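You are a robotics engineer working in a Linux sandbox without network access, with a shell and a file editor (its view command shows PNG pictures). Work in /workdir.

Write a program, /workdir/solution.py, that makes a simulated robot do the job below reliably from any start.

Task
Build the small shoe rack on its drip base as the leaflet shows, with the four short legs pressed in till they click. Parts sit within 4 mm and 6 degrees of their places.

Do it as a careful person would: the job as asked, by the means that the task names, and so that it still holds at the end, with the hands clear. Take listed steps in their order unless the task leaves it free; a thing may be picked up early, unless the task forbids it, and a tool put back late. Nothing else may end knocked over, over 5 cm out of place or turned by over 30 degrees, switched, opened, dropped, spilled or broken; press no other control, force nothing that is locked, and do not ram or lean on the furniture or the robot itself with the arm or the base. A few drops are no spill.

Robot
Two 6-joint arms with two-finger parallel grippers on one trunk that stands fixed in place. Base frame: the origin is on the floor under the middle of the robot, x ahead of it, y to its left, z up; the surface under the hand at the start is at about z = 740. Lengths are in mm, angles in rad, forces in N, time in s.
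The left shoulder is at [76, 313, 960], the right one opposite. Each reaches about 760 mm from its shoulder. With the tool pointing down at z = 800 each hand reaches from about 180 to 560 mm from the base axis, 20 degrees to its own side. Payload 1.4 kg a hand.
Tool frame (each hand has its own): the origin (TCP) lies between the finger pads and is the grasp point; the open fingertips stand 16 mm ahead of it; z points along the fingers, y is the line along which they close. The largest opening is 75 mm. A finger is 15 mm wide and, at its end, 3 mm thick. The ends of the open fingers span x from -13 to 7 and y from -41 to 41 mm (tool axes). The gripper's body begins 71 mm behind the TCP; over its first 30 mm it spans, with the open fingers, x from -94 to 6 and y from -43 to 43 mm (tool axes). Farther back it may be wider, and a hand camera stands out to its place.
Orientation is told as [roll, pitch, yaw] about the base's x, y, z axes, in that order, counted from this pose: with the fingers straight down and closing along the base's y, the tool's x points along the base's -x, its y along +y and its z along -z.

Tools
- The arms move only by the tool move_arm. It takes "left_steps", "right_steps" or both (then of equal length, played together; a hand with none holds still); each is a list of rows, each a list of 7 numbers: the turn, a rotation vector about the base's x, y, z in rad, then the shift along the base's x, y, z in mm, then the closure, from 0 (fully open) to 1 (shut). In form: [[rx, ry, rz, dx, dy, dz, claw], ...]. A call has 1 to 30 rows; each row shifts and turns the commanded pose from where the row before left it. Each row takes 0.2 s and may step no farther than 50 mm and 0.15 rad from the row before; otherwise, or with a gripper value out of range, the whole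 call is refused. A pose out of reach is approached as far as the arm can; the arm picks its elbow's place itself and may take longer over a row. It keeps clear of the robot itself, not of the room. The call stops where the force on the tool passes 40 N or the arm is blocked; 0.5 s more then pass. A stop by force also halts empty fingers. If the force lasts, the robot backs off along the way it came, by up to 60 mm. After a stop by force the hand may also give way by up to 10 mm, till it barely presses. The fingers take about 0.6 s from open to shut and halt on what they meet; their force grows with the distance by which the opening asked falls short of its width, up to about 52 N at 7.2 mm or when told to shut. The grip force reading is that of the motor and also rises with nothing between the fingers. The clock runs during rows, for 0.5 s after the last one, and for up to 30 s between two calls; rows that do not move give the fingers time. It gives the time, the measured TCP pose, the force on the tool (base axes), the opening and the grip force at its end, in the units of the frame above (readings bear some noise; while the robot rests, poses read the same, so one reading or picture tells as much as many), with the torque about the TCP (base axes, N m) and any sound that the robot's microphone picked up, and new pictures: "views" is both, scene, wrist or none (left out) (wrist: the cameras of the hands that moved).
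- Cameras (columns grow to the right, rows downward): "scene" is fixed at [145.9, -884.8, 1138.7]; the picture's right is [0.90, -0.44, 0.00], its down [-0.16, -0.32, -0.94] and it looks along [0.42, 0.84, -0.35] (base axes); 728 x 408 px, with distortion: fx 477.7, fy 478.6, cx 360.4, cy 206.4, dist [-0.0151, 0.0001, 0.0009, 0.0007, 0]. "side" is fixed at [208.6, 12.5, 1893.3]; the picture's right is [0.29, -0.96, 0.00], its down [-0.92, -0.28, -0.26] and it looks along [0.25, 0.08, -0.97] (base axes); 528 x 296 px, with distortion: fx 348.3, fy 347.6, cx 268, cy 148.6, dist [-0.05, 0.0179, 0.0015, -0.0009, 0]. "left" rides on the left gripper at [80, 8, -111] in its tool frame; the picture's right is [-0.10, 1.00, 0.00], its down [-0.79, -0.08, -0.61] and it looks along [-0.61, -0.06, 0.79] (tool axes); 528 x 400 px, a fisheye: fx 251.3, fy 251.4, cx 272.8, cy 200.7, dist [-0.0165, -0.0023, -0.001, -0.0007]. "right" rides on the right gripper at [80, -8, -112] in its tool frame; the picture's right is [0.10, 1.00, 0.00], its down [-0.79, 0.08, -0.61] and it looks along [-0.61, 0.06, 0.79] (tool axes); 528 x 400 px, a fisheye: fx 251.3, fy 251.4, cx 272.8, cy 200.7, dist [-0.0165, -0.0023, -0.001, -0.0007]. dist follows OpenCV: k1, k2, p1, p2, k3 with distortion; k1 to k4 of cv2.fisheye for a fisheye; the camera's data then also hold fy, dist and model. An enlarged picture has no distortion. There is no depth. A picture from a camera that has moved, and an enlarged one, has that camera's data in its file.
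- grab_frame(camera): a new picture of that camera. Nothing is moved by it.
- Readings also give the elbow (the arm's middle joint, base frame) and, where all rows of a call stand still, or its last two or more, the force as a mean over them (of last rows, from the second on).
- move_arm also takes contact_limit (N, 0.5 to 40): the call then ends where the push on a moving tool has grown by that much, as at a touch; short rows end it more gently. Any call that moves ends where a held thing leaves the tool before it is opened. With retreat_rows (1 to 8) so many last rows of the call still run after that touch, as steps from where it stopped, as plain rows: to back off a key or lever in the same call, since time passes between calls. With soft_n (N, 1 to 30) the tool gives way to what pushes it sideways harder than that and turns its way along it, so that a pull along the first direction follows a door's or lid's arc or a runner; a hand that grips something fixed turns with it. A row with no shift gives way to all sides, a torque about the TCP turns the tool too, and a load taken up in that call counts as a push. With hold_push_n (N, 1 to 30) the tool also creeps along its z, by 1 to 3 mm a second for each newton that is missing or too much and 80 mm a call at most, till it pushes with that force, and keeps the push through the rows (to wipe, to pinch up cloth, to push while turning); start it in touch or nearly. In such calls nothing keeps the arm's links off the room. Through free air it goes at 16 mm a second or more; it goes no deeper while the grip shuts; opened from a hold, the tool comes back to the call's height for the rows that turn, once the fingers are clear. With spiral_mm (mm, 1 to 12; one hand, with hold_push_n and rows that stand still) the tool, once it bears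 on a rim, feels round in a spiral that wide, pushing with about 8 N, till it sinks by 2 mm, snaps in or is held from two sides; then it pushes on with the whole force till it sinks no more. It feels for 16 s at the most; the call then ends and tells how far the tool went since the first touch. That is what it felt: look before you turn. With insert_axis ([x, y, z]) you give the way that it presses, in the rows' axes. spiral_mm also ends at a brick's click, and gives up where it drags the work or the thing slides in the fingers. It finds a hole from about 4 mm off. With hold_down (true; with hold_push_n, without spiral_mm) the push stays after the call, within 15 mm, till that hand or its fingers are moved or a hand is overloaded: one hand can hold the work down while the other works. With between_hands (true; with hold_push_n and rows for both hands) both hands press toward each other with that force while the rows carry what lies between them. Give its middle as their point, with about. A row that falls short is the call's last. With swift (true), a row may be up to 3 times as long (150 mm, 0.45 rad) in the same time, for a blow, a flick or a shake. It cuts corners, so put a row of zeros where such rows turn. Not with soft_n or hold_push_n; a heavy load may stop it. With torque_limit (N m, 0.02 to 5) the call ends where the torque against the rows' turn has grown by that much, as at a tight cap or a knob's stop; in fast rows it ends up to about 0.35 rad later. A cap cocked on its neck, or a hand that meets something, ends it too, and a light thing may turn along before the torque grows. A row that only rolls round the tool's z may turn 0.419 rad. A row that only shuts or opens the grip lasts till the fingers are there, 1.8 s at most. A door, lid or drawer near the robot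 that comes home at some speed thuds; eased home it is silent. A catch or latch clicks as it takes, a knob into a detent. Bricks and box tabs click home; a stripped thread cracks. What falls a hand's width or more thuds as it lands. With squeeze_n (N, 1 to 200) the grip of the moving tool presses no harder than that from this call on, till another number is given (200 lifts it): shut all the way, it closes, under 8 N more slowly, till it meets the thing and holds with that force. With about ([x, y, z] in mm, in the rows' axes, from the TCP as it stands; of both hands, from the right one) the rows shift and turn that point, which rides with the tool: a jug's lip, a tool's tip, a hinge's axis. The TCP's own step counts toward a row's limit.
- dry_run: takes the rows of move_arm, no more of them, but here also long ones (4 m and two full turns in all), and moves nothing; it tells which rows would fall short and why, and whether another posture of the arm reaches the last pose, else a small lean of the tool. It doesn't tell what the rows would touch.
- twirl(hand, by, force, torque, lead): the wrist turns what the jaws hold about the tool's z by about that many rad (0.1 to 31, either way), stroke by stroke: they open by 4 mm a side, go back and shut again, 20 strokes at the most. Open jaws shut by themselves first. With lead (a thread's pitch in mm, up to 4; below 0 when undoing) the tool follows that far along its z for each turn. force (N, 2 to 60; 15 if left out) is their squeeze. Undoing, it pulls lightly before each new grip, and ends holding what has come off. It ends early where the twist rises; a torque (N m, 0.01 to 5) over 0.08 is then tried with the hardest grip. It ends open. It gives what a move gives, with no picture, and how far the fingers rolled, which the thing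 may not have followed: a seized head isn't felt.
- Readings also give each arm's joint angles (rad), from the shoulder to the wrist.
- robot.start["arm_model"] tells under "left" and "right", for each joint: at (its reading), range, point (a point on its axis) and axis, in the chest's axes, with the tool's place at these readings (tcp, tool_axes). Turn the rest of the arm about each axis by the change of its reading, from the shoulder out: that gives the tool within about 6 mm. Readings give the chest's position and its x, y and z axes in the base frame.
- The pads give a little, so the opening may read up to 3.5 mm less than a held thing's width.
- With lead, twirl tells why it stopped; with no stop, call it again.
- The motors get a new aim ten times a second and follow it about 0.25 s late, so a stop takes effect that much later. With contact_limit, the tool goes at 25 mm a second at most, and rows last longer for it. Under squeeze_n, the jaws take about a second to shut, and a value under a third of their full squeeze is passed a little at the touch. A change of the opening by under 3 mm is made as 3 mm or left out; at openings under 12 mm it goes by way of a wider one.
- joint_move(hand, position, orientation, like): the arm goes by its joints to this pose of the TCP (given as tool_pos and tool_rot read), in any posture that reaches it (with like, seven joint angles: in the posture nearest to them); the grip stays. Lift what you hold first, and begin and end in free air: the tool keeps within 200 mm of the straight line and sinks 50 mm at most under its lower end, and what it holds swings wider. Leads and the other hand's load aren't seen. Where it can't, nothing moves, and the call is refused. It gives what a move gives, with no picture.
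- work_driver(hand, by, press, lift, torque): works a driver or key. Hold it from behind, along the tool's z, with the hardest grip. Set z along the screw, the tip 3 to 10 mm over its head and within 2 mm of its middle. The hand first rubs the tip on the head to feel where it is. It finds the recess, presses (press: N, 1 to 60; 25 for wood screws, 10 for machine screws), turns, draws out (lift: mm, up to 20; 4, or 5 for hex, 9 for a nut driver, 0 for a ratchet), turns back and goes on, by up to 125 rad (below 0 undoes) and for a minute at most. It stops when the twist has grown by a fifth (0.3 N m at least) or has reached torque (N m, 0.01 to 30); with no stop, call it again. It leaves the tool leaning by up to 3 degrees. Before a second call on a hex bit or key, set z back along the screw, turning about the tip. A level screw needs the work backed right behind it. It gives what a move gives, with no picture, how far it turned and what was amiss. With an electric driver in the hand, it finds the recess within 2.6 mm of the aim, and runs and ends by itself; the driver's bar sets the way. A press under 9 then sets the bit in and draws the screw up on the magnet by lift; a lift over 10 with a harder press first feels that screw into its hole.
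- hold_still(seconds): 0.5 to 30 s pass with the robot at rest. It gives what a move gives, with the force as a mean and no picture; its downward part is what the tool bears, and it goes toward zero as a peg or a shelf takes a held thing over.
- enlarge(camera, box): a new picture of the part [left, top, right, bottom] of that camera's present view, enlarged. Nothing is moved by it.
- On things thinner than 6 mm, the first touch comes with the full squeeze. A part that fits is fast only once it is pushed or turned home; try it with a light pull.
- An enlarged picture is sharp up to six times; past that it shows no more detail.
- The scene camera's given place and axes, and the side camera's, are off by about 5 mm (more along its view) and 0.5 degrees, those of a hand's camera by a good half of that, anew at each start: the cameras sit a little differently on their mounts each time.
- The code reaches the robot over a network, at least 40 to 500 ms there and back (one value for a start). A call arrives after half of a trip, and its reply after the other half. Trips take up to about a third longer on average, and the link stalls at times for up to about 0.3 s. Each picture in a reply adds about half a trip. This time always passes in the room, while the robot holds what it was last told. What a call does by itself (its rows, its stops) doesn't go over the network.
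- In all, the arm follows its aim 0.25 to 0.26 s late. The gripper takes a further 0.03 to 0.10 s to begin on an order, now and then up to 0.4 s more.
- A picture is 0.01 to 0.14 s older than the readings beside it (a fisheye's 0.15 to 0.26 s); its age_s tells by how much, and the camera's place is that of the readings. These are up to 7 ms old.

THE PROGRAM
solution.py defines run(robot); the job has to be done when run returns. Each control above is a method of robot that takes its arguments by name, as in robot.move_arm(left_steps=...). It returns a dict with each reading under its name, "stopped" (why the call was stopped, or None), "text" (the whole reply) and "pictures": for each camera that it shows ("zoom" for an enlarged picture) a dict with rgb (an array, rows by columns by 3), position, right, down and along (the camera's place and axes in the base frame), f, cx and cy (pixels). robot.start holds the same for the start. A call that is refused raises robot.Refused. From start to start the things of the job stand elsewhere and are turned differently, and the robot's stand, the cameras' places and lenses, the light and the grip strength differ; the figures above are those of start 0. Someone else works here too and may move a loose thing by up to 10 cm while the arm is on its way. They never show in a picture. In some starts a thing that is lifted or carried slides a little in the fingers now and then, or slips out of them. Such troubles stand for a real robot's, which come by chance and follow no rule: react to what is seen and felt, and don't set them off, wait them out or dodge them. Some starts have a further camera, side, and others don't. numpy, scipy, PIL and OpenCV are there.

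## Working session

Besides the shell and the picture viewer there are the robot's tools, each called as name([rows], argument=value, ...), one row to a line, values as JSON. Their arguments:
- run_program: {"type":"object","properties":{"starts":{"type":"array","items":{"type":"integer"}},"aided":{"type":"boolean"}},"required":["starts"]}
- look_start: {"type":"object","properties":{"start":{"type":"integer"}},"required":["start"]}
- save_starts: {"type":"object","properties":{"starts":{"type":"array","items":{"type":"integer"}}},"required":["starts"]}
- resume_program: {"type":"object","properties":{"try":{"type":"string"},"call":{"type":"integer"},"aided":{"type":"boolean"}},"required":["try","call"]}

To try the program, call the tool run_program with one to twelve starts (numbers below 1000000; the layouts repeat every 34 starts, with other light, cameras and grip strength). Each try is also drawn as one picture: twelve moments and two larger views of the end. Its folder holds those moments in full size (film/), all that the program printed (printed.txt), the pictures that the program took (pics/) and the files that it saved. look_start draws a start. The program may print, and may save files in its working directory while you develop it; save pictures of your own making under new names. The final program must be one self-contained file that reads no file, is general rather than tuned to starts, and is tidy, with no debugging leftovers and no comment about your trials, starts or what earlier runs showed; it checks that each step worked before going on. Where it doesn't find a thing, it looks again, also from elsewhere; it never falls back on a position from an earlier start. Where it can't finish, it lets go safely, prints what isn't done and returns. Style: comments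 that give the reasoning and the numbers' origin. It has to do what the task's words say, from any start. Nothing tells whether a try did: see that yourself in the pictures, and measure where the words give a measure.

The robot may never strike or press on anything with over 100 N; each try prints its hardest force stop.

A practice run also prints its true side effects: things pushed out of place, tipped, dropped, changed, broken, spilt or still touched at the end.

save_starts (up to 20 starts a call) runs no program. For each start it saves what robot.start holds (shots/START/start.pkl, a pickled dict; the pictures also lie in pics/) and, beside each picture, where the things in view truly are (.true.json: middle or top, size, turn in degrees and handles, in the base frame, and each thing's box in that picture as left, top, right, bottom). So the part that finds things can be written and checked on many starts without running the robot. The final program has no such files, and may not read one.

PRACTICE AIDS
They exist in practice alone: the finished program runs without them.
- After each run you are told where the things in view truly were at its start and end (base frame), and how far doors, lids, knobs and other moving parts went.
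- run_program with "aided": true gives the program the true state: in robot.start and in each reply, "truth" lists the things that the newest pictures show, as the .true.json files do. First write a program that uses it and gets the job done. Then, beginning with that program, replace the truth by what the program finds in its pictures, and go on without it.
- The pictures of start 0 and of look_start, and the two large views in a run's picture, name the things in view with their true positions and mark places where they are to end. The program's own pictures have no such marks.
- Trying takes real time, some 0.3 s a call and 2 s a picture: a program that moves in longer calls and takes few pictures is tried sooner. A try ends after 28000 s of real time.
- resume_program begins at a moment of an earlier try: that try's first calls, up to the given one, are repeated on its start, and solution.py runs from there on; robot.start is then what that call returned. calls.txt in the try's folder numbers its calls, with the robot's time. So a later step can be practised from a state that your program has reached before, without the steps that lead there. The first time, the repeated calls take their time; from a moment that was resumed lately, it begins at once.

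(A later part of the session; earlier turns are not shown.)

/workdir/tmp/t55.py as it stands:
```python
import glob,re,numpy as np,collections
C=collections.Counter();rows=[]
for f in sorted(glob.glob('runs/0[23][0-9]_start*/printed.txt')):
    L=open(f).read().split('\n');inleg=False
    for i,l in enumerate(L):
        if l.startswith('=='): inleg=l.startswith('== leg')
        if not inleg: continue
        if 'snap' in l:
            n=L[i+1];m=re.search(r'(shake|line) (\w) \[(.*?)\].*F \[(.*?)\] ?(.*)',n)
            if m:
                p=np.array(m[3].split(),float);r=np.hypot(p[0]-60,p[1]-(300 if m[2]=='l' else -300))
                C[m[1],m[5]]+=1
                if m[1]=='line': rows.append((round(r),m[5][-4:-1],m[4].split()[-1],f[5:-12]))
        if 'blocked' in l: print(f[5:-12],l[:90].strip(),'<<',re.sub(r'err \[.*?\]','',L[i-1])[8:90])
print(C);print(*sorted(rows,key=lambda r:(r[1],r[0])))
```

```bash
cd /workdir && sed -n 291,540p src/c_vision.py; cat dev/hooks.py
```

```text
        score[norm((grid - best) * size[:3]) < 1.5 * blur] = -np.inf
    return starts


def surprise(strains):
    """What it costs a fit to lie so far from the homes. Now and then a thing is far off, so it grows slowly."""
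    return 10 * np.log1p((strains.reshape(strains.shape[:-1] + (-1, 6)) ** 2).sum(-1) / 6).sum(-1)


def scatter(sets, free, catch, keep_best, count=160):
    """Parallel edges can hold a fit in a wrong place. This starts many fits at once, on a linear model,
    and gives the steps to the best few results. They start about `catch` px around the present place;
    with two cameras, most of them along the ways that one of the two can't tell."""
    rng, parts, reach = np.random.default_rng(0), [], 10 + 2 * catch
    for s in sets:
        pixels, J = s.motion(free)
        keep = np.argsort(-s.weight * rng.random(len(pixels)))[:300]
        parts.append(((J * s.across[:, :, None]).sum(1)[keep], *s.edges(pixels, reach, keep),
                      s.weight[keep] * s.weight.sum() / s.weight[keep].sum(), np.full(len(keep), s.view.eye is sets[0].view.eye)))
    J, offset, sure, odds, weight, first = (np.concatenate(part).astype(np.float32) for part in zip(*parts))
    offset, sure = (np.ascontiguousarray(part.T[:, None]) for part in (offset, sure))
    table = np.arange(-reach, reach + 0.1, 0.5, dtype=np.float32)[:, None]
    now, one, rows = strain(free), np.eye(6 * len(free)), np.arange(len(J))
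    scale = J.T @ (J * weight[:, None]) / weight.sum()
    held = [0] + [J.T @ (J * (weight * part)[:, None]) / 100 for part in (first, 1 - first) if not first.all()]
    steps = np.concatenate([rng.normal(size=(count // len(held), len(one)))
                            @ np.linalg.cholesky(np.linalg.inv(one / 1.8**2 + scale / catch**2 + H)).T for H in held])
    steps *= np.linspace(0, 1, len(steps))[rng.permutation(len(steps)), None] ** 0.3
    for width in (0.6 * catch, 0.4 * catch, 2.2, 1.6, 1.2, 1.0, 1.0, None):
        moves = (steps @ J.T).astype(np.float32)
        # What each sample earns, and where it is drawn to, is tabled by its move in half pixels.
        pull = np.minimum(3 * sure, 1) * np.exp(-0.5 * ((offset - table) / (width or 1.0)) ** 2)
        at = np.clip(2 * (moves + reach) + 0.5, 0, 4 * reach).astype(int)
        hold = weight * pull.max(0)[at, rows]
        if width:
            hold *= TRUST / width
            g = (hold * (((pull * offset).sum(0) / (pull.sum(0) + 1e-6))[at, rows] - moves)) @ J - now - steps
            steps = steps + np.linalg.solve(one + (J.T * hold[:, None]) @ J, g[..., None])[..., 0]
    score, best = hold.sum(1) - ODDS * odds[rows, at // 2] @ weight - surprise(now + steps), []
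    while len(best) < keep_best and np.isfinite(score).any():
        best.append(steps[score.argmax()])
        score[(((steps - best[-1]) @ scale) * (steps - best[-1])).sum(1) < 1.0] = -np.inf
    return best


def samples(views, bodies, free=None):
    """With `free`, only the samples that those bodies move in the picture."""
    sets = []
    for view in views:
        shown = [b for b in bodies if not free or any((f in b.chain()) != (f in view.eye.chain()) for f in free)]
        sets += [Samples(view, shown)] if shown else []
    return [s for s in sets if len(s.weight) > 5]


def merit(sets, free):
    return sum(hit for hit, _ in agreement(sets).values()) - surprise(strain(free))


def take_best(sets, free, steps, reach, widths):
    """Fits the free bodies from each of these starting steps, and leaves them at the best result."""
    begin, results = [b.rel for b in free], []
    for step in steps:
        nudge(free, step)
        refine(sets, free, reach, widths)
        results.append((merit(sets, free), [b.rel for b in free]))
        for body, rel in zip(free, begin):
            body.rel = rel
    for body, rel in zip(free, max(results, key=lambda r: r[0])[1]):
        body.rel = rel


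def locate(views, bodies, free, tries=3, blur=3, rounds=1, catch=5):
    """Moves the free bodies so that the edges of `bodies` fit the views. Returns the information matrix."""
    seen, stay = samples(views, bodies, free), [np.zeros(6 * len(free))]
    if seen and tries:
        starts = [start for s in seen if s.weight.sum() > 0.1 * max(s.weight.sum() for s in seen)
                  for start in search(s, free, tries, blur)]
        take_best(seen, free, stay + [-strain(free)] + starts + scatter(seen, free, 3 * blur, 2), 2 * blur + 1,
                  (blur, 0.8 * blur, 0.6 * blur, 0.4 * blur, 1.0))
        seen = samples(views, bodies, free)
    for _ in range(rounds if seen else 0):
        take_best(seen, free, stay + scatter(seen, free, catch, 3), 4, (1.5, 1.2, 1.0))
    return refine(seen, free, 3, (1.2, 1.0, 0.8, 0.8))


# ------------------------------------------------------------------------------------------------
# Finding: a thing that stands anywhere on the table is first sought by its colour.
# ------------------------------------------------------------------------------------------------
STUFF = {"base": 0, "bar": 1, "handle": 1, "rod": 2, "card": 3}  # blue, black, steel, white; upright steel mirrors wood
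CELL = 4.0  # mm between the places that are tried
WHOLE_TABLE = np.array([[170, -660], [960, 660]])  # what the hands can reach of it, and a little more


def stuff_map(view, stuff, but=()):
    """Whether each pixel looks like that stuff (+1) or not (-1); 0 where a known thing shows.

    Light and colour cast vary, so colours are taken as log ratios to the table's wood, the warmest stuff
    there. On that scale paper is 0.4 brighter, the base 0.35 darker and black parts 1.1; grey is 0.4 to 0.5
    cooler and the base 0.6.
    """
    (width, height), bright, cool = view.size, view.bright, view.cool
    floor = view.table_points(np.mgrid[1:height:3, 1:width:3][::-1].reshape(2, -1).T)
    free = view.sees(floor, but) & (floor[:, 2] < TABLE + 2)
    table = np.c_[bright[1::3, 1::3].ravel(), cool[1::3, 1::3].ravel()][free & (norm(floor[:, :2] - [560, 0]) < 480)]
    if len(table) < 100:
        return np.zeros((height, width), np.float32)
    wood = np.median(table[table[:, 1] < np.median(table[:, 1])], 0)
    black, grey = np.clip((wood[0] - bright - 0.4) / 0.4, 0, 1), np.clip((cool - wood[1] - 0.12) / 0.25, 0, 1)
    dim, light = np.clip((wood[0] - bright + 0.2) / 0.2, 0, 1), np.clip((bright - wood[0]) / 0.3, -1, 1)
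    like = (grey * (1 - black / 2) * dim, black, grey * (1 - black), (1 + grey * light) / 2)[stuff]
    free = cv2.resize(free.reshape(len(range(1, height, 3)), -1).astype(np.float32), (width, height))
    return ((2 * like - 1) * free).astype(np.float32)


def evenly(points, count):
    """So many of the points, evenly spread, so that a thing's ends get their share."""
    chosen, apart = [], np.full(len(points), np.inf)
    for _ in range(count):
        chosen.append(points[apart.argmax()])
        apart = np.minimum(apart, norm(points - chosen[-1]))
    return np.array(chosen)


def marks(bodies):
    """Points inside the bodies and just beside them, on a few levels: x, y, z, weight."""
    if bodies[0].kind == "card":  # the white around its dark picture, and that picture
        white = [[0, y, z] for y in range(-66, 67, 12) for z in (-40, 58)]
        white += [[0, y, z] for y in (-90, -76, 76, 90) for z in (-26, 8, 26)]
        dark = [[0, y, z] for y in range(-56, 57, 16) for z in (-26, 8, 26)]
        return np.concatenate([np.c_[apply(bodies[0].pose, part), np.full(len(part), sign / len(part) / 2)]
                               for part, sign in ((white, 1), (dark, -1))])
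    rng, rows = np.random.default_rng(0), []
    corners = np.concatenate([body.corners() for body in bodies])
    points = rng.uniform(corners.min(0) - [18, 18, 0], corners.max(0) + [18, 18, 0], (12000, 3))

    def gaps():
        return np.min([b.shape.distance(apply(inv(b.pose), points)) for b in bodies], 0)

    points[:, 2] = rng.choice(np.percentile(points[gaps() < -2, 2], [20, 50, 80]), len(points))
    gap = gaps()
    for part, sign in ((points[gap < -2], 1), (points[(gap > 8) & (gap < 18)], -1)):
        chosen = evenly(part, 40 + 10 * len(bodies))
        rows.append(np.c_[chosen, np.full(len(chosen), sign / len(chosen) / 2)])
    return np.concatenate(rows)


def scan(view, family, region, count):
    """The best shifts (within the region: least and most x, y) and turns for a thing that stands at the
    origin, with what stands in it. Returns (score, pose) pairs; a score of 1 means that every mark fits."""
    coloured = [b for b in family if b.kind in STUFF]
    if not coloured:
        return []
    points, votes = marks(coloured), stuff_map(view, STUFF[coloured[0].kind], family)
    size = norm(points[:, :2]).max()
    pad, (n, m) = int(size / CELL) + 2, (np.ptp(region, axis=0) / CELL).astype(int)
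    x, y = np.mgrid[-pad:n + pad, -pad:m + pad] * CELL + np.reshape(region[0], (2, 1, 1))
    planes, peaks = {}, []
    for z in set(points[:, 2]):
        c = apply(inv(view.eye.pose), np.stack([x, y, 0 * x + z], -1))
        planes[z] = cv2.remap(votes, view.pixels(c).astype(np.float32), None, cv2.INTER_LINEAR)
    for yaw in np.linspace(0, 2 * np.pi, 2 * int(np.pi * size / (1.6 * CELL)), endpoint=False):
        score = np.zeros((n, m), np.float32)
        for (i, j), p in zip(np.round(points[:, :3] @ rot_z(yaw)[:2].T / CELL).astype(int) + pad, points):
            cv2.scaleAdd(planes[p[2]][i:i + n, j:j + m], p[3], score, score)
        for i, j in np.argwhere((score > 0.3) & (score == cv2.dilate(score, np.ones((9, 9))))):
            peaks.append((score[i, j], x[i + pad, j + pad], y[i + pad, j + pad], yaw))
    peaks, best = np.array(sorted(peaks, reverse=True)).reshape(-1, 4), []
    while len(peaks) and len(best) < count:
        score, px, py, yaw = peaks[0]
        best.append((score, pose(rot_z(yaw), [px, py, 0])))
        turned = abs(wrap(peaks[:, 3] - yaw, 2 * np.pi if family[0].kind in ("holder", "leaflet") else np.pi))
        peaks = peaks[(norm(peaks[:, 1:3] - [px, py]) > 26) | (turned > 25 * DEG)]
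    return best


def odd_map(view, base):
    """For every second pixel: +1 where something shows that is neither wood nor base, -1 where they show,
    and 0 where a known part or an arm does. Anything wider than a part, like the floor, counts as -1."""
    bright, cool = view.bright[::2, ::2], view.cool[::2, ::2]
    pixels = 2 * np.indices(cool.shape)[::-1].reshape(2, -1).T
    points, eye = view.table_points(pixels), view.eye.pose[:3, 3]
    covered = hidden(eye, points, [b for b in view.screens() if b.kind not in ("base", "holder")])
    free = (view.shows(100 * view.rays(pixels), pixels) & ~covered).reshape(cool.shape)
    tray = free & hidden(eye, points, [base]).reshape(cool.shape)
    shade, blue = (np.median(tone[tray]) if tray.sum() > 300 else usual for tone, usual in ((bright, -0.35), (cool, 0.6)))
    unlike_base = np.maximum(ramp(abs(cool - blue), 0.06, 0.12), ramp(bright - shade, 0.5, 0.8))
    odd = cv2.medianBlur(np.minimum(ramp(cool, 0.12, 0.28), unlike_base).astype(np.float32), 3)
    odd = cv2.morphologyEx(odd, cv2.MORPH_TOPHAT, cv2.getStructuringElement(cv2.MORPH_ELLIPSE, (31, 31)))
    return (2 * odd - 1) * cv2.erode(free.astype(np.float32), np.ones((3, 3)))


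def fallen_poses(maps, shape):
    """Poses, the best first, at which a part would fill the odd spots in these (view, odd map) pairs.

    Many poses, lying on a side or tilted a little, are tried on the odd spots' rays; the best of them
    are then improved by random steps.
    """
    rng, middle, size = np.random.default_rng(len(maps)), (shape.low + shape.high) / 2, norm(shape.high - shape.low) / 2
    inside = rng.uniform(shape.low, shape.high, (6000, 3))
    inside = np.c_[evenly(inside[shape.distance(inside) < -2.5], 28) - middle, np.zeros(28)]

    def score(poses):
        points, votes = placed(poses, inside)[..., :3], 0
        for view, odd in maps:
            pixels = view.pixels(apply(inv(view.eye.pose), points)) / 2
            votes += cv2.remap(odd, pixels.astype(np.float32), None, cv2.INTER_LINEAR).mean(1)
        balls = placed(poses, shape.balls - np.r_[middle, 0])
        height = (balls[..., 2] - balls[..., 3]).min(1) - TABLE
        return votes / len(maps) - 0.002 * height - 0.05 * np.maximum(-height - 2, 0)

    spots = [np.zeros((0, 3))]
    for view, odd in maps:
        pixels, eye = 2 * np.argwhere(odd > 0.5)[:, ::-1], view.eye.pose[:3, 3]
        floor = view.table_points(pixels)
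        over_table = ((floor[:, :2] > WHOLE_TABLE[0]) & (floor[:, :2] < WHOLE_TABLE[1])).all(1)
        floor = floor[over_table & (floor[:, 2] < TABLE + 2) & (norm(floor - eye) < 600)]
        if len(floor):
            floor = rng.choice(floor, 30000 // len(maps))
            spots.append(floor + (eye - floor) * (3 + rng.exponential(25, (len(floor), 1))) / (eye[2] - TABLE))
    spots = np.concatenate(spots)
    if not len(spots):
        return []
    n, poses = len(spots), np.tile(np.eye(4), (len(spots), 1, 1))
    tilts = rng.normal(size=(n, 3)) * rng.choice([0.02, 0.3], (n, 1))
    sides = rng.choice(Rotation.create_group("O").as_matrix(), n)
    poses[:, :3, :3] = turn(np.outer(rng.uniform(0, 2 * np.pi, n), EZ)) @ turn(tilts) @ sides
    poses[:, :3, 3] = spots - np.einsum("nij,nj->ni", poses[:, :3, :3], rng.choice(inside[:, :3], n))
    poses = poses[np.argsort(-np.concatenate([score(part) for part in np.array_split(poses, 6)]))[:300]]
    for step in np.geomspace(12, 1.5, 12):
        steps = rng.normal(size=(len(poses), 20, 6)) * step * rng.random((len(poses), 20, 6)) * np.repeat([1, 1.5 / size], 3)
        steps[:, 0] = 0
        tries = moved(np.repeat(poses, 20, 0), steps.reshape(-1, 6))
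        scores = score(tries).reshape(-1, 20)
        poses = tries[20 * np.arange(len(poses)) + scores.argmax(1)]
    order, results = np.argsort(-scores.max(1))[:(scores.max(1) > 0.1).sum()], []
    while len(order) and len(results) < 4:
        results.append(poses[order[0]] @ shift(*-middle))
        points = placed(poses[order], inside)[..., :3]
        order = order[cdist(points[0], points.reshape(-1, 3)).min(0).reshape(len(order), -1).max(1) > 12]
    return results
import os
os.environ['OMP_NUM_THREADS']=os.environ['OPENBLAS_NUM_THREADS']='1'
from wrap import *
import re
cv2.setNumThreads(1)
S=dict(n=0,calls=0,t=0,pics=0)
class Spy:
    def __init__(s,r): s.r=r;s.start=r.start;s.Refused=r.Refused
    def __getattr__(s,k):
        def f(**kw):
            S['calls']+=1
            try: r=getattr(s.r,k)(**kw)
            except s.Refused as x: print(f"   [{S['calls']}] !! REFUSED {k} {x}");raise
            S['pics']+=len(r.get('pictures') or {})
            if 'time' in r: S['t']=r['time']
            odd=[l for l in r['text'].split('\n') if not re.match(r'(time|left|right|chest|stops so|truth|picture|\s*$)',l)]
            if odd and k in('move_arm','joint_move'): print(f"   [{S['calls']}] !!",' | '.join(odd)[:400])
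            return r
        return f
def hook(cls,name):
    def deco(g):
        f=getattr(cls,name);setattr(cls,name,lambda self,*a,**k:g(f,self,*a,**k))
    return deco
V=[]
@hook(Table,'picture')
def _(f,self,arm,points=None):
    v=f(self,arm,points);V.append(v);return v
def fmt(v): return '['+' '.join(f'{x:.1f}' for x in v)+']'
def record(self,**more):
    S['n']+=1;os.makedirs('ov',exist_ok=True);idx={b:i for i,b in enumerate(self.things)}
    pickle.dump(dict(arms=[dict(side=a.side,hand=a.pose,eye=a.eye.rel,width=a.width,q=a.q,held=idx.get(a.held),grip=a.grip.rel,sigma=a.hand.sigma,looks=list(a.calibration.looks)) for a in self.arms],
        things=[(b.kind,b.pose,idx.get(b.parent),b.sigma) for b in self.things],pics=[(int(v.eye is self.arms[1].eye),{**v.lens,'rgb':cv2.imencode('.png',v.lens['rgb'])[1]}) for v in V],**more),open(f"ov/{S['n']:03d}.pkl",'wb'))
    for i,v in enumerate(V): cv2.imwrite(f"ov/{S['n']:03d}_{i}.jpg",overlay(v,self.things,1.5 if v.model else 1.1),[cv2.IMWRITE_JPEG_QUALITY,90])
    V.clear()
@hook(Table,'look')
def _(f,self,arms,focus=(),*a,**k):
    P=[x.pose.copy() for x in arms];before={b:b.pose.copy() for b in list(focus)+[self.base]};t0=time.process_time()
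    r=f(self,arms,focus,*a,**k);n=len(V);record(self,before=P)
    print(f"  [{S['calls']}] look{S['n']} x{n}",*[x.side[0]+fmt(way(T,x.pose)*D6) for x,T in zip(arms,P)],' '.join(f"{b.kind}:{r.get(b,-1):.2f}{fmt(untwist(inv(T)@b.pose)*D6)}" for b,T in before.items()),
          *[f"held {r.get(x.held,-1):.2f}{fmt(untwist(x.grip.rel)*D6)}" for x in self.arms if x.held],f'{time.process_time()-t0:.1f}s',flush=True)
    return r
@hook(Table,'go_look')
def _(f,self,*a,**k):
    arm=f(self,*a,**k);S['P']=arm.pose.copy();return arm
@hook(Table,'fit')
def _(f,self,arms,*a,**k):
    r=f(self,arms,*a,**k);P=S.pop('P',None)
    if P is not None:
        record(self,before=[P]);print(f"  [{S['calls']}] scout{S['n']}",arms[0].side[0],fmt(way(P,arms[0].pose)*D6),'known',[b.kind for b in self.roots()],f'cpu {time.process_time():.0f}',flush=True)
    return r
@hook(Table,'confirm')
def _(f,self,family,T,*a):
    print('  lead',family[0].kind,T[:2,3].round(),f'{yaw_of(T)/DEG:.0f}');return f(self,family,T,*a)
Table.note_find=lambda self,b,score,hit,total,worst:print(f"      find {b.kind} {score if isinstance(score,str) else round(float(score),2)} {b.pose[:2,3].round()} {yaw_of(b.pose)/DEG:.0f} hit {hit:.0f}/{total:.0f} worst {worst:.2f}")
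def compare(job):
    T=[b for b in truth_things(start_number()) if b.parent is None]
    for b in job.things:
        if b.parent is None and b.kind in('base','bar','holder','rest','leaflet'):
            t=min((t for t in T if t.kind==b.kind),key=lambda t:norm(t.pose[:3,3]-b.pose[:3,3]));print('   vs truth',b.kind,fmt((b.pose-t.pose)[:2,3]),f'{wrap(yaw_of(b.pose)-yaw_of(t.pose),np.pi if b.kind in("base","rest") else 2*np.pi)/DEG:.1f}')
@hook(Arm,'line')
def _(f,self,T,*a,**k):
    f(self,T,*a,**k);r=self.reply
    print(f"    [{S['calls']}] line {self.side[0]}",fmt(T[:3,3]),'err',fmt(way(T,self.pose)*D6),'F',np.round(r[self.side+'_ft_force'],0),k.get('force',''))
@hook(Arm,'shake')
def _(f,self,T,*a,**k):
    f(self,T,*a,**k);r=self.reply
    print(f"    [{S['calls']}] shake {self.side[0]}",fmt(T[:3,3]),'err',fmt(way(T,self.pose)*D6),'F',np.round(r[self.side+'_ft_force'],0),a)
@hook(Arm,'relax')
def _(f,self):
    P=self.pose.copy();b=self.bias;f(self);print(f"    [{S['calls']}] relax {self.side[0]}",fmt(way(P,self.pose)*D6),'bias',fmt(b*D6),'F',np.round(self.reply[self.side+'_ft_force'],0))
@hook(Arm,'set_opening')
def _(f,self,o):
    P=self.pose.copy();f(self,o);print(f"    [{S['calls']}] open {self.side[0]} {o:.0f} -> {self.width}",fmt(way(P,self.pose)*D6))
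@hook(Table,'go')
def _(f,self,arm,T,*a,**k):
    f(self,arm,T,*a,**k);print(f"    [{S['calls']}] go {arm.side[0]}",fmt(T[:3,3]),'err',fmt(way(T,arm.pose)*D6),'q',arm.q,'t',S['t'])
def start_number(): return int(os.getcwd().split('start')[-1])
def checkpoint(job):
    os.makedirs('ck',exist_ok=True)
    r=job.robot;keep=[(a,a.reply,a.view) for a in job.arms];job.__dict__.pop('views',None);lo=job.lookouts
    job.robot=job.lookouts=None
    for a in job.arms: a.robot=None;a.reply={k:x for k,x in a.reply.items() if k!='pictures'};a.view=View(a.view.lens,a.eye)
    pickle.dump((job,S),open(f"ck/{S['calls']:04d}_{S['t']:.1f}.pkl",'wb'))
    job.robot=r;job.lookouts=lo
    for a,rep,v in keep: a.robot=r;a.reply=rep;a.view=v
    print(f"CHECKPOINT call {S['calls']} t {S['t']} pics {S['pics']} cpu {time.process_time():.0f}",flush=True)
def restore(robot):
    t=robot.start['time']
    if not t: return None
    src=open('/workdir/dev/from.txt').read().split()[0]
    f=min(glob.glob(f'/workdir/runs/{src}_start{start_number()}/ck/*.pkl'),key=lambda f:abs(float(f[:-4].split('_')[-1])-t));print('RESTORE',f,t)
    job,s=pickle.load(open(f,'rb'));S.update(s);job.robot=Spy(robot);job.lookouts={a:lookouts(a.side) for a in job.arms}
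    for a in job.arms: a.robot=job.robot;a.__dict__.setdefault('shunned',[]);a.__dict__.setdefault('goal',None)
    job.__dict__.setdefault('base_stays',any(s.part for s in job.steps[0]))
    for b in job.things:
        if b.kind in SHAPES: b.shape=SHAPES[b.kind]
    return job
@hook(Job,'next_step')
def _(f,self,*a,**k):
    checkpoint(self);return f(self,*a,**k)
def _nh(self,part,maps,views,agreed,lead):
    (h,t)=tally(views,[part]);print(f"   hunt {part.kind} at {fmt(part.pose[:3,3])} z{fmt(part.pose[:3,2])} y{fmt(part.pose[:3,1])} hit {h:.0f}/{t:.0f} agreed {agreed} lead {lead:.0f} cpu {time.process_time():.0f}",flush=True)
    os.makedirs('hunt',exist_ok=True);n=len(glob.glob('hunt/*.jpg'))
    ims=[overlay(v,[part],1.3) for v in views[-2:]]+[cv2.resize(cv2.cvtColor(((maps[-1][1]+1)*127).astype(np.uint8),cv2.COLOR_GRAY2BGR),None,fx=2.6,fy=2.6)]
    mont(ims,3,f'hunt/{n:02d}.jpg')
Table.note_hunt=_nh
Job.note_inspect=lambda self,found:print('INSPECT',*[f"{b.kind[0]}{h/max(t,1e-6):.2f}/{t:.0f}" for b,(h,t) in found.items()],flush=True)
```

```bash
cd /workdir && cp -r src tmp/src_v10 && grep -n "doesn't go in" runs/036_start45/printed.txt | head -3; awk 'NR>=1' runs/036_start45/printed.txt | grep -n "== rod" | head; cat tmp/t54.py; ls runs/036_start45/ck | head -80 | tr '\n' ' '
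```

```text
532:Trying anew: the rod doesn't go in.
627:Trying anew: the rod doesn't go in.
718:Trying anew: the rod doesn't go in.
425:== rod cost 0.7 right [-0. -1.  3.] z[ 0.    0.34 -0.94] 
536:== rod cost 0.3 right [-0. -1.  3.] z[ 0.    0.34 -0.94] 
631:== rod cost 1.4 right [-0. -1.  3.] z[ 0.    0.34 -0.94] 
722:== rod cost 1.5 right [-0. -1.  3.] z[ 0.    0.34 -0.94] 
817:== rod cost 2.5 right [-0. -1.  3.] z[ 0.    0.34 -0.94] 
918:== rod cost 2.3 right [-0. -1.  3.] z[ 0.    0.34 -0.94] 
1015:== rod cost 2.9 right [-0. -1.  3.] z[ 0.    0.34 -0.94] 
1104:== rod cost 4.1 right [-0. -1.  3.] z[ 0.    0.34 -0.94] 
1195:== rod cost 5.0 right [-0. -1.  3.] z[ 0.    0.34 -0.94] 
1289:== rod cost 5.1 right [-0. -1.  3.] z[ 0.    0.34 -0.94] 
import glob,re,numpy as np
for f in sorted(glob.glob('runs/03[0-9]_start*/printed.txt')):
    L=open(f).read().split('\n');out={}
    kind=None
    for i,l in enumerate(L):
        m=re.match(r'\s+\* (rod|leg|post|bar|handle) ',l)
        if m and i+1<len(L) and 'line' in L[i+1]:
            j=i+2
            while j<len(L) and 'shake' in L[j]: j+=1
            mm=re.search(r'line (\w) \[.*?\] err \[(.*?)\]',L[j]) if j<len(L) else None
            if mm: out.setdefault(mm[1]+('rod' if m[1]=='rod' else ''),[]).append(float(mm[2].split()[2]))
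    if out: print(f[5:-12],*[f"{k}: {np.median(v):.1f} ({np.min(v):.1f}..{np.max(v):.1f}) n{len(v)} |" for k,v in sorted(out.items())])
0023_66.2.pkl 0029_83.3.pkl 0052_137.9.pkl 0081_207.2.pkl 0108_273.2.pkl 0133_330.8.pkl 0159_384.3.pkl 0190_454.5.pkl 0277_635.3.pkl 0347_769.6.pkl 0419_911.5.pkl 0489_1051.1.pkl 0565_1212.1.pkl 0641_1361.0.pkl 0708_1496.4.pkl 0781_1645.4.pkl 0852_1778.9.pkl 0914_1908.2.pkl 0993_2068.2.pkl 1068_2211.9.pkl 1079_2238.3.pkl 1155_2389.8.pkl 1239_2550.8.pkl 1304_2678.8.pkl 1371_2812.2.pkl 1450_2964.5.pkl 1527_3111.5.pkl 
```

```bash
cd /workdir && sed -n 425,535p runs/036_start45/printed.txt | cut -c1-210; python3 tmp/t54.py
```

```text
== rod cost 0.7 right [-0. -1.  3.] z[ 0.    0.34 -0.94] 
    [192] open r 24 -> 24.0 [1.3 2.8 0.9 0.2 -0.4 0.2]
    [193] open r 24 -> 24.0 [0.0 0.0 0.0 0.0 0.0 0.0]
    [193] go r [451.7 -322.7 797.8] err [-0.6 -0.5 0.1 0.0 0.4 -0.3] q [-0.06  0.53  1.92  0.37  0.04  0.09] t 469.0
      find hand fit [ 452. -323.] -176 hit 475/642 worst 0.00
  [194] look23 x1 r[1.0 0.4 0.3 0.0 -0.2 0.0] rest:-1.00[-0.6 -0.7 0.0 0.0 0.0 -0.0] rod:0.64[-0.9 -0.8 0.0 0.0 0.0 -0.0] base:0.86[-0.2 0.2 0.0 0.0 0.0 0.1] 0.8s
    [195] line r [450.8 -321.9 797.8] err [-0.2 -0.7 -1.8 -0.1 -0.0 -0.0] F [ 2. -1. -2.] 
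    [196] line r [450.7 -322.2 780.9] err [0.6 1.1 1.5 -0.0 -0.0 0.2] F [ 1. -0.  1.] 
    [197] line r [450.8 -321.9 765.8] err [-1.1 0.2 0.5 -0.2 -0.1 -0.0] F [1. 1. 1.] 
    [198] open r 0 -> 9.0 [-0.6 -0.4 -0.8 0.0 0.2 -0.1]
    [199] line r [449.1 -322.1 791.6] err [-0.6 -0.2 -2.0 0.1 0.4 -0.0] F [-1.  0. -2.] 
    [200] go r [536.3 -76.5 853.4] err [-0.6 -1.6 -1.4 0.2 0.9 -0.1] q [0.49 0.63 1.61 0.33 0.08 1.2 ] t 484.3
    [201] shake r [536.3 -76.5 853.4] err [-0.2 -0.4 -0.6 -0.1 0.3 0.0] F [-1. -0. -0.] ()
    [202] open l 0 -> 0.0 [0.0 -0.2 2.1 -0.1 -0.3 -0.1]
    [203] open l 0 -> 0.0 [0.0 0.0 0.0 0.0 0.0 0.0]
    [203] go l [489.7 79.8 902.3] err [-1.0 0.3 0.8 0.0 0.1 0.1] q [-0.29  0.39  1.96 -0.07 -0.45  0.39] t 493.3
      find hand fit [535. -76.] -75 hit 159/200 worst 0.00
      find hand fit [487.  79.] -171 hit 268/377 worst 0.00
  [207] look24 x4 r[-0.9 1.3 1.2 0.2 0.0 0.1] l[-1.2 -0.6 0.6 0.1 -0.1 -0.1] bar:0.72[-1.2 0.8 -0.0 -0.2 1.3 -0.2] bar:0.59[0.4 0.3 -0.3 0.4 -0.1 -0.1] base:0.58[-0.2 -0.1 0.0 0.0 0.0 -0.1] held 0.85[-1.1 0.2 0
    * rod [-0.1 -5.2 41.6] [-0.3 -5.6 25.2] -> [-0.8 -3.9 42.6] [-0.8 -4.3 26.7]
    [208] line r [536.1 -76.4 847.3] err [0.7 -0.1 1.8 0.1 -0.4 0.3] F [-1.  0.  0.] 
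    [209] shake r [536.1 -76.4 847.3] err [-2.7 -0.8 -4.4 -0.3 0.7 0.1] F [-1. -0. -0.] ()
    [210] shake r [536.1 -76.4 847.3] err [1.1 -0.9 -0.3 -0.0 0.1 -0.1] F [-2. -1. -0.] ()
    [211] shake r [536.1 -76.4 847.3] err [0.1 1.0 0.6 0.0 -0.1 0.1] F [-1.  0. -0.] ()
    [212] line r [536.1 -76.4 831.3] err [1.8 1.3 6.2 0.5 -1.0 -0.0] F [-1.  0.  1.] 
    [213] line r [535.6 -68.9 831.3] err [1.5 0.3 6.1 0.5 -0.8 -0.1] F [-1. -1. -0.] 
    [214] line r [535.6 -69.5 823.2] err [2.2 1.0 5.9 0.5 -0.8 -0.1] F [-0. -0.  1.] 
    [215] shake r [535.8 -71.5 826.1] err [1.6 2.7 1.0 1.0 -0.4 -0.3] F [-1.  0.  0.] ((0, 0, -3),)
      find hand fit [537. -67.] -75 hit 146/188 worst 0.00
      find hand fit [487.  78.] -172 hit 122/379 worst 0.00
  [218] look25 x3 r[-0.4 1.4 0.5 0.2 -0.1 0.1] l[-1.0 -1.3 -2.3 0.1 0.3 -0.3] bar:0.73[0.2 -0.4 -0.4 -0.1 -0.5 -0.0] bar:0.63[-0.4 0.5 0.2 -0.1 1.2 -0.1] base:0.52[-0.1 -0.3 0.0 0.0 0.0 -0.1] held 0.76[-2.4 0.2
    * in [0.3 5.2 5.4] [ 0.8  5.1 13.3]
    [219] relax r [0.6 -0.1 0.5 0.1 -0.1 -0.1] bias [2.5 1.3 5.2 0.9 -0.2 -0.1] F [-2. -0. -1.]
    [220] line r [537.5 -67.5 852.2] err [-0.8 0.2 -1.5 -0.2 0.3 0.1] F [ 1.  0. -1.] 
    [221] shake r [537.2 -77.5 852.5] err [0.5 -1.8 0.9 0.1 0.1 -0.2] F [-3. -0. -0.] ()
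    [221] open l 0 -> 0.0 [0.0 0.0 0.0 0.0 0.0 0.0]
    [222] open l 0 -> 0.0 [0.0 0.0 0.0 0.0 0.0 0.0]
    [222] go l [519.6 132.0 899.8] err [-0.4 0.5 -0.6 0.1 -0.0 0.0] q [-0.45  0.62  1.36  0.77  0.48  0.84] t 530.3
      find hand fit [537. -79.] -75 hit 156/196 worst 0.00
      find hand fit [518. 132.] -151 hit 307/390 worst 0.00
  [225] look26 x3 r[-0.3 0.5 -0.1 -0.0 -0.0 0.1] l[-0.9 -0.4 1.6 0.0 -0.1 0.0] bar:-1.00[1.1 -0.1 0.1 0.4 -0.9 -0.1] bar:0.48[0.1 -0.7 0.0 -0.1 -1.0 -0.2] base:0.68[0.3 -0.1 0.0 0.0 0.0 0.0] held 0.90[-2.6 0.2 
    * rod [-0.1 -6.6 42.9] [ 0.8 -7.  27. ] -> [-1.1 -6.4 43.7] [ 1.3 -6.9 26.3]
    [226] line r [537.2 -77.2 846.3] err [1.4 1.8 4.1 0.3 -0.5 0.1] F [-0. -1.  0.] 
    [227] shake r [537.2 -77.2 846.3] err [-2.7 1.0 -2.0 -0.2 0.3 0.2] F [-0. -1. -1.] ()
    [228] shake r [537.2 -77.2 846.3] err [1.3 -0.5 -0.5 0.0 0.0 0.0] F [ 1.  0. -0.] ()
    [229] shake r [537.2 -77.2 846.3] err [0.2 0.8 -0.6 0.0 0.0 0.0] F [0. 1. 0.] ()
    [230] line r [537.2 -77.2 830.3] err [2.6 1.4 6.9 0.5 -0.8 -0.0] F [1. 1. 1.] 
    [231] line r [536.6 -69.7 830.3] err [1.8 0.9 7.0 0.6 -0.8 -0.2] F [-1. -1.  2.] 
    [232] line r [536.6 -70.2 822.2] err [2.5 1.7 7.4 0.4 -0.9 -0.2] F [-2.  0.  3.] 
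    [233] shake r [536.8 -72.2 826.6] err [1.8 2.7 1.7 0.8 -0.6 -0.7] F [-0. -0.  2.] ((0, 0, -3),)
      find hand fit [539. -69.] -75 hit 145/186 worst 0.00
      find hand fit [519. 131.] -151 hit 150/397 worst 0.00
  [235] look27 x2 r[-0.1 0.2 0.1 0.1 -0.0 -0.1] l[1.1 -0.8 -1.0 -0.3 0.1 -0.2] bar:-1.00[-0.0 -0.0 0.0 0.0 0.0 0.0] bar:0.53[-0.2 -0.0 -0.2 -0.2 0.0 -0.1] base:0.70[-0.0 0.1 0.0 0.0 0.0 0.0] held 0.90[-2.6 0.2 
    * in [-0.2  2.9  8.1] [ 4.8  2.9 11.6]
    [236] relax r [0.3 0.4 1.0 -0.0 -0.1 -0.1] bias [2.5 0.7 5.2 0.8 -0.2 -0.0] F [-2. -1. -0.]
    [237] line r [538.8 -69.0 852.5] err [-0.4 -0.7 -1.2 0.0 0.3 0.0] F [-0.  0. -3.] 
    [238] shake r [536.9 -77.3 852.7] err [1.5 -0.0 1.8 -0.0 -0.2 -0.1] F [ 2.  2. -2.] ()
    [238] open l 0 -> 0.0 [0.0 0.0 0.0 0.0 0.0 0.0]
    [239] open l 0 -> 0.0 [0.0 0.0 0.0 0.0 0.0 0.0]
    [239] go l [550.4 160.5 829.3] err [0.0 -2.0 1.6 0.1 -0.2 -0.2] q [-0.3   0.73  1.47  0.49  0.24  0.82] t 564.0
      find hand fit [538. -77.] -75 hit 153/193 worst 0.00
      find hand fit [551. 158.] -143 hit 331/434 worst 0.00
  [242] look28 x3 r[-0.4 -0.2 -0.3 -0.1 0.0 0.1] l[0.2 -0.1 0.9 -0.3 0.1 -0.1] bar:-1.00[-0.2 -0.1 0.0 -0.0 -0.0 -0.0] bar:0.63[0.4 0.8 -0.0 0.3 -0.4 0.2] base:0.65[-0.2 -0.2 0.0 0.0 0.0 -0.0] held 0.81[-2.1 0.
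    * rod [ 1.1 -4.9 44. ] [ 1.9 -5.3 27.6] -> [ 2.5 -5.4 41.7] [-1.2 -5.6 28.9]
    [243] line r [537.3 -77.0 846.9] err [1.4 -0.5 3.8 0.6 -0.3 -0.0] F [ 0. -0.  0.] 
    [244] shake r [537.3 -77.0 846.9] err [-1.0 0.4 -2.8 -0.2 0.4 0.1] F [-1. -1.  0.] ()
    [245] shake r [537.3 -77.0 846.9] err [-2.0 0.4 -1.7 -0.1 0.2 0.1] F [-2. -1. -1.] ()
    [246] shake r [537.3 -77.0 846.9] err [1.8 -0.2 1.3 -0.2 -0.2 -0.0] F [ 0. -1. -0.] ()
      find hand wide [539. -78.] -76 hit 293/434 worst 0.70
      find hand fit [539. -77.] -76 hit 148/187 worst 0.00
      find hand fit [550. 159.] -143 hit 207/436 worst 0.00
  [248] look29 x2 r[0.3 -0.2 -0.1 0.0 -0.0 -0.1] l[-0.4 0.8 -1.1 0.3 0.1 0.1] bar:-1.00[-0.1 0.1 0.0 -0.0 -0.0 -0.0] bar:0.64[0.0 -0.2 0.1 -0.1 0.3 0.0] base:0.66[-0.1 0.1 0.0 0.0 0.0 -0.0] held 0.71[-1.2 0.4 0
    * rod [ 1.7 -5.1 38. ] [ 1.9 -5.5 20.6] -> [ 2.9 -6.  36.3] [ 2.2 -6.4 20.7]
    [249] line r [536.8 -76.4 847.6] err [0.5 -0.4 0.2 -0.2 -0.0 -0.1] F [ 1.  1. -0.] 
    [250] shake r [536.8 -76.4 847.6] err [-0.4 0.6 -0.3 0.2 -0.0 -0.0] F [-0.  1. -0.] ()
    [251] line r [536.8 -76.4 831.6] err [2.7 1.2 7.6 0.6 -1.0 0.0] F [0. 0. 1.] 
    [252] line r [536.2 -68.9 831.6] err [2.4 1.7 6.8 0.8 -0.7 -0.3] F [-2. -2.  0.] 
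    [253] line r [536.3 -69.5 823.5] err [3.0 2.3 6.5 1.0 -0.8 -0.0] F [1. 0. 2.] 
    [254] shake r [536.4 -71.5 827.1] err [1.9 3.6 0.3 1.5 -0.6 -0.3] F [-1. -0.  2.] ((0, 0, -3),)
      find hand fit [538. -67.] -76 hit 145/184 worst 0.00
      find hand fit [550. 160.] -143 hit 105/431 worst 0.00
  [256] look30 x2 r[-0.2 0.6 0.2 0.1 -0.0 0.1] l[-0.3 0.6 -1.3 0.1 0.1 0.0] bar:-1.00[-0.2 -0.1 -0.0 0.0 0.0 0.0] bar:0.63[-0.1 -0.3 0.0 0.1 0.9 0.1] base:0.70[-0.2 -0.0 0.0 0.0 0.0 0.0] held 0.80[-1.9 0.4 0.8 
    * in [3.  5.5 1.5] [ 1.7  5.2 14.4]
    [257] relax r [0.4 0.3 0.7 0.2 -0.1 -0.1] bias [1.7 0.4 4.7 0.7 -0.2 -0.1] F [ 1.  1. -1.]
    [258] line r [538.5 -66.9 853.7] err [-0.9 0.0 -1.2 -0.2 0.2 0.0] F [ 1. -0. -1.] 
    [259] shake r [536.6 -77.5 854.0] err [-0.6 -0.7 1.3 -0.0 -0.0 -0.0] F [ 0. -0. -0.] ()
    [259] open l 0 -> 0.0 [0.0 0.0 0.0 0.0 0.0 0.0]
    [260] open l 0 -> 0.0 [0.0 0.0 0.0 0.0 0.0 0.0]
    [260] go l [453.8 127.3 895.5] err [0.3 1.9 -0.1 -0.2 -0.1 0.2] q [-0.55  0.24  2.05  0.27  0.6   1.31] t 605.0
      find hand fit [536. -79.] -76 hit 157/199 worst 0.00
      find hand fit [453. 129.] -115 hit 308/402 worst 0.00
  [263] look31 x3 r[0.1 -0.3 0.0 0.0 0.0 -0.1] l[-0.9 0.1 0.8 0.1 0.1 -0.0] bar:-1.00[0.2 -0.0 0.0 0.0 0.0 0.0] bar:0.61[-0.4 -0.4 0.1 -0.1 -0.7 0.0] base:0.66[0.2 0.1 0.0 0.0 0.0 0.0] held 0.86[-1.7 0.4 -0.0 0
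    * rod [-0.7 -5.5 43.4] [-0.7 -5.9 27.1] -> [-2.7 -6.6 46.3] [ 1.1 -7.3 25.7]
    [264] line r [536.7 -76.6 847.2] err [0.7 0.3 2.1 0.1 -0.3 -0.1] F [-0.  0.  1.] 
    [265] shake r [536.7 -76.6 847.2] err [-1.1 -0.3 -3.0 -0.3 0.4 0.2] F [-0.  0. -1.] ()
    [266] shake r [536.7 -76.6 847.2] err [-1.2 0.6 -1.8 0.1 0.4 0.2] F [-2. -0.  0.] ()
    [267] shake r [536.7 -76.6 847.2] err [2.1 -1.3 0.6 0.0 -0.4 -0.2] F [-1. -1. -0.] ()
    [268] line r [536.7 -76.6 831.2] err [2.3 2.7 7.2 0.6 -0.8 0.2] F [-0. -1.  0.] 
    [269] line r [536.2 -69.1 831.2] err [1.2 1.2 7.4 0.6 -0.7 0.2] F [-1. -2. -1.] 
    [270] line r [536.2 -69.7 823.1] err [1.9 3.0 7.1 0.7 -0.7 0.1] F [-1.  0.  1.] 
    [271] shake r [536.4 -71.7 827.2] err [0.2 4.8 1.5 1.2 -0.3 -0.1] F [-0. -1.  1.] ((0, 0, -3),)
      find hand fit [537. -67.] -75 hit 151/190 worst 0.00
      find hand fit [454. 129.] -115 hit 171/405 worst 0.00
  [273] look32 x2 r[0.2 0.3 0.1 0.0 -0.0 -0.0] l[0.7 -0.1 -2.0 -0.3 -0.2 -0.1] bar:-1.00[-0.2 0.0 0.0 -0.0 -0.0 -0.0] bar:0.64[0.0 0.2 -0.1 -0.2 0.4 -0.0] base:0.65[-0.2 0.0 0.0 0.0 0.0 -0.0] held 0.77[-1.9 0.3
    * in [-0.8  4.8  9.5] [ 0.5  4.8 13. ]
    [274] relax r [-0.2 1.6 0.9 0.1 -0.1 0.1] bias [2.4 1.8 6.4 0.8 -0.3 -0.2] F [-0. -0. -1.]
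    [275] line r [536.5 -65.1 851.6] err [-0.5 -0.6 -0.1 -0.3 0.4 -0.0] F [-0. -1. -1.] 
Trying anew: the rod doesn't go in.
    [276] relax l [-1.1 0.5 1.6 0.4 0.3 0.1] bias [0.7 -0.5 -0.3 0.1 0.0 -0.1] F [-0.  0. -1.]
    [277] relax r [-0.6 -0.5 -0.5 -0.1 0.3 -0.0] bias [2.8 2.0 6.4 0.8 -0.4 -0.2] F [ 0. -0. -0.]
CHECKPOINT call 277 t 635.3 pics 68 cpu 84
034_start11 l: 5.0 (0.1..7.4) n4 | r: 4.4 (1.4..7.3) n4 | rrod: 2.3 (2.0..3.1) n3 |
034_start19 l: 6.1 (6.1..6.1) n1 | r: 4.9 (4.9..4.9) n1 |
034_start43 l: 6.3 (-0.6..10.4) n7 | r: 5.5 (5.0..6.1) n2 | rrod: 4.5 (3.3..7.4) n5 |
036_start133 l: 0.5 (-0.9..8.2) n7 | r: 6.0 (0.6..8.1) n10 | rrod: 3.3 (1.2..3.8) n6 |
036_start37 l: 5.9 (2.3..7.9) n3 | lrod: 4.2 (-0.3..7.3) n16 | r: 7.2 (5.5..10.7) n3 | rrod: 6.2 (2.0..9.3) n15 |
036_start45 l: 2.3 (0.4..7.4) n4 | lrod: 8.7 (6.3..10.9) n24 | r: 3.6 (1.0..6.2) n2 | rrod: 6.7 (4.2..8.4) n48 |
036_start46 r: 7.8 (7.8..7.8) n1 |
036_start48 l: 5.0 (1.9..6.2) n3 | r: 6.9 (3.3..7.2) n3 | rrod: 3.1 (1.9..5.7) n5 |
036_start50 l: 7.3 (7.2..9.2) n4 | r: 4.0 (0.9..6.7) n4 | rrod: 4.2 (2.2..7.5) n3 |
```

```bash
cd /workdir && python3 tmp/t55.py 2>&1 | tail -40; grep -n -E "blocked|snap" runs/036_start133/printed.txt | cut -c1-250 | head -20
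```

```text
024_start25 [113] !! stopped in row 4 (left hand): the arm was blocked; the commanded pose is now t << ] line l [493.4 -167.8 794.8]  F [-4.  3. 23.] (0, 0, -21)
026_start3 [258] !! stopped in row 4 (right hand): the arm was blocked; the commanded pose is now << ] line r [720.7 -153.7 798.9]  F [-4. -2. 10.] (0, 0, -10)
036_start133 [134] !! stopped in row 4 (right hand): the arm was blocked; the commanded pose is now << ] line r [692.9 -66.4 795.7]  F [-2. -1. 10.] (0, 0, -10)
036_start133 [157] !! stopped in row 4 (right hand): the arm was blocked (hand on something outside) << ] line r [692.9 -68.5 795.2]  F [ 2.  1. 18.] (0, 0, -14)
036_start133 [181] !! stopped in row 4 (right hand): the arm was blocked (hand on something outside) << ] line r [690.4 -68.1 795.6]  F [ 1. -1. 19.] (0, 0, -14)
036_start37 [170] !! heard: snap | stopped in row 4 (right hand): the arm was blocked (hand on some << ] line r [722.9 -144.5 795.9]  F [-5. -1. 14.] (0, 0, -14)
036_start48 [50] !! heard: snap | stopped in row 4 (right hand): the arm was blocked (hand on somet <<  line r [723.6 -170.9 781.8]  F [-3.  0. 10.] (0, 0, -10)
Counter({('line', '(0, 0, -14)'): 42, ('shake', '((0, 0, -5),)'): 12, ('shake', '((0, 0, -7),)'): 10, ('line', '(0, 0, -10)'): 8, ('line', '(0, 0, -18)'): 4})
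(460, '-10', '9.', '025_start40') (466, '-10', '11.', '026_start43') (467, '-10', '10.', '034_start43') (469, '-10', '11.', '025_start43') (478, '-10', '10.', '025_start59') (497, '-10', '10.', '036_start48') (534, '-10', '7.', '024_start15') (545, '-10', '10.', '026_start59') (345, '-14', '15.', '026_start59') (347, '-14', '17.', '024_start25') (381, '-14', '14.', '034_start11') (405, '-14', '19.', '036_start133') (406, '-14', '17.', '026_start31') (417, '-14', '14.', '034_start11') (419, '-14', '16.', '036_start45') (427, '-14', '16.', '024_start15') (427, '-14', '14.', '036_start133') (449, '-14', '13.', '026_start31') (458, '-14', '15.', '034_start19') (466, '-14', '15.', '026_start9') (477, '-14', '14.', '024_start25') (494, '-14', '14.', '036_start37') (522, '-14', '12.', '034_start11') (526, '-14', '14.', '036_start50') (537, '-14', '17.', '034_start11') (537, '-14', '16.', '036_start45') (537, '-14', '11.', '036_start48') (549, '-14', '14.', '034_start19') (560, '-14', '16.', '024_start1') (576, '-14', '15.', '025_start40') (604, '-14', '17.', '026_start9') (605, '-14', '17.', '025_start43') (606, '-14', '15.', '026_start43') (607, '-14', '15.', '026_start9') (610, '-14', '15.', '034_start43') (611, '-14', '14.', '025_start43') (618, '-14', '16.', '034_start43') (618, '-14', '15.', '036_start37') (619, '-14', '15.', '026_start9') (619, '-14', '14.', '036_start50') (635, '-14', '14.', '024_start7') (637, '-14', '16.', '025_start59') (638, '-14', '16.', '026_start3') (638, '-14', '14.', '026_start59') (653, '-14', '16.', '036_start45') (658, '-14', '15.', '036_start50') (660, '-14', '16.', '024_start7') (664, '-14', '17.', '024_start1') (701, '-14', '15.', '026_start3') (713, '-14', '18.', '026_start31') (344, '-18', '16.', '025_start59') (397, '-18', '19.', '024_start1')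 (484, '-18', '18.', '036_start50') (637, '-18', '22.', '024_start25')
345:   [134] !! stopped in row 4 (right hand): the arm was blocked; the commanded pose is now the measured one
374:   [157] !! stopped in row 4 (right hand): the arm was blocked (hand on something outside); the commanded pose is now the measured one
404:   [181] !! stopped in row 4 (right hand): the arm was blocked (hand on something outside); the commanded pose is now the measured one
432:   [202] !! heard: snap
493:   [244] !! heard: snap
544:   [280] !! heard: snap
583:   [310] !! heard: snap
```

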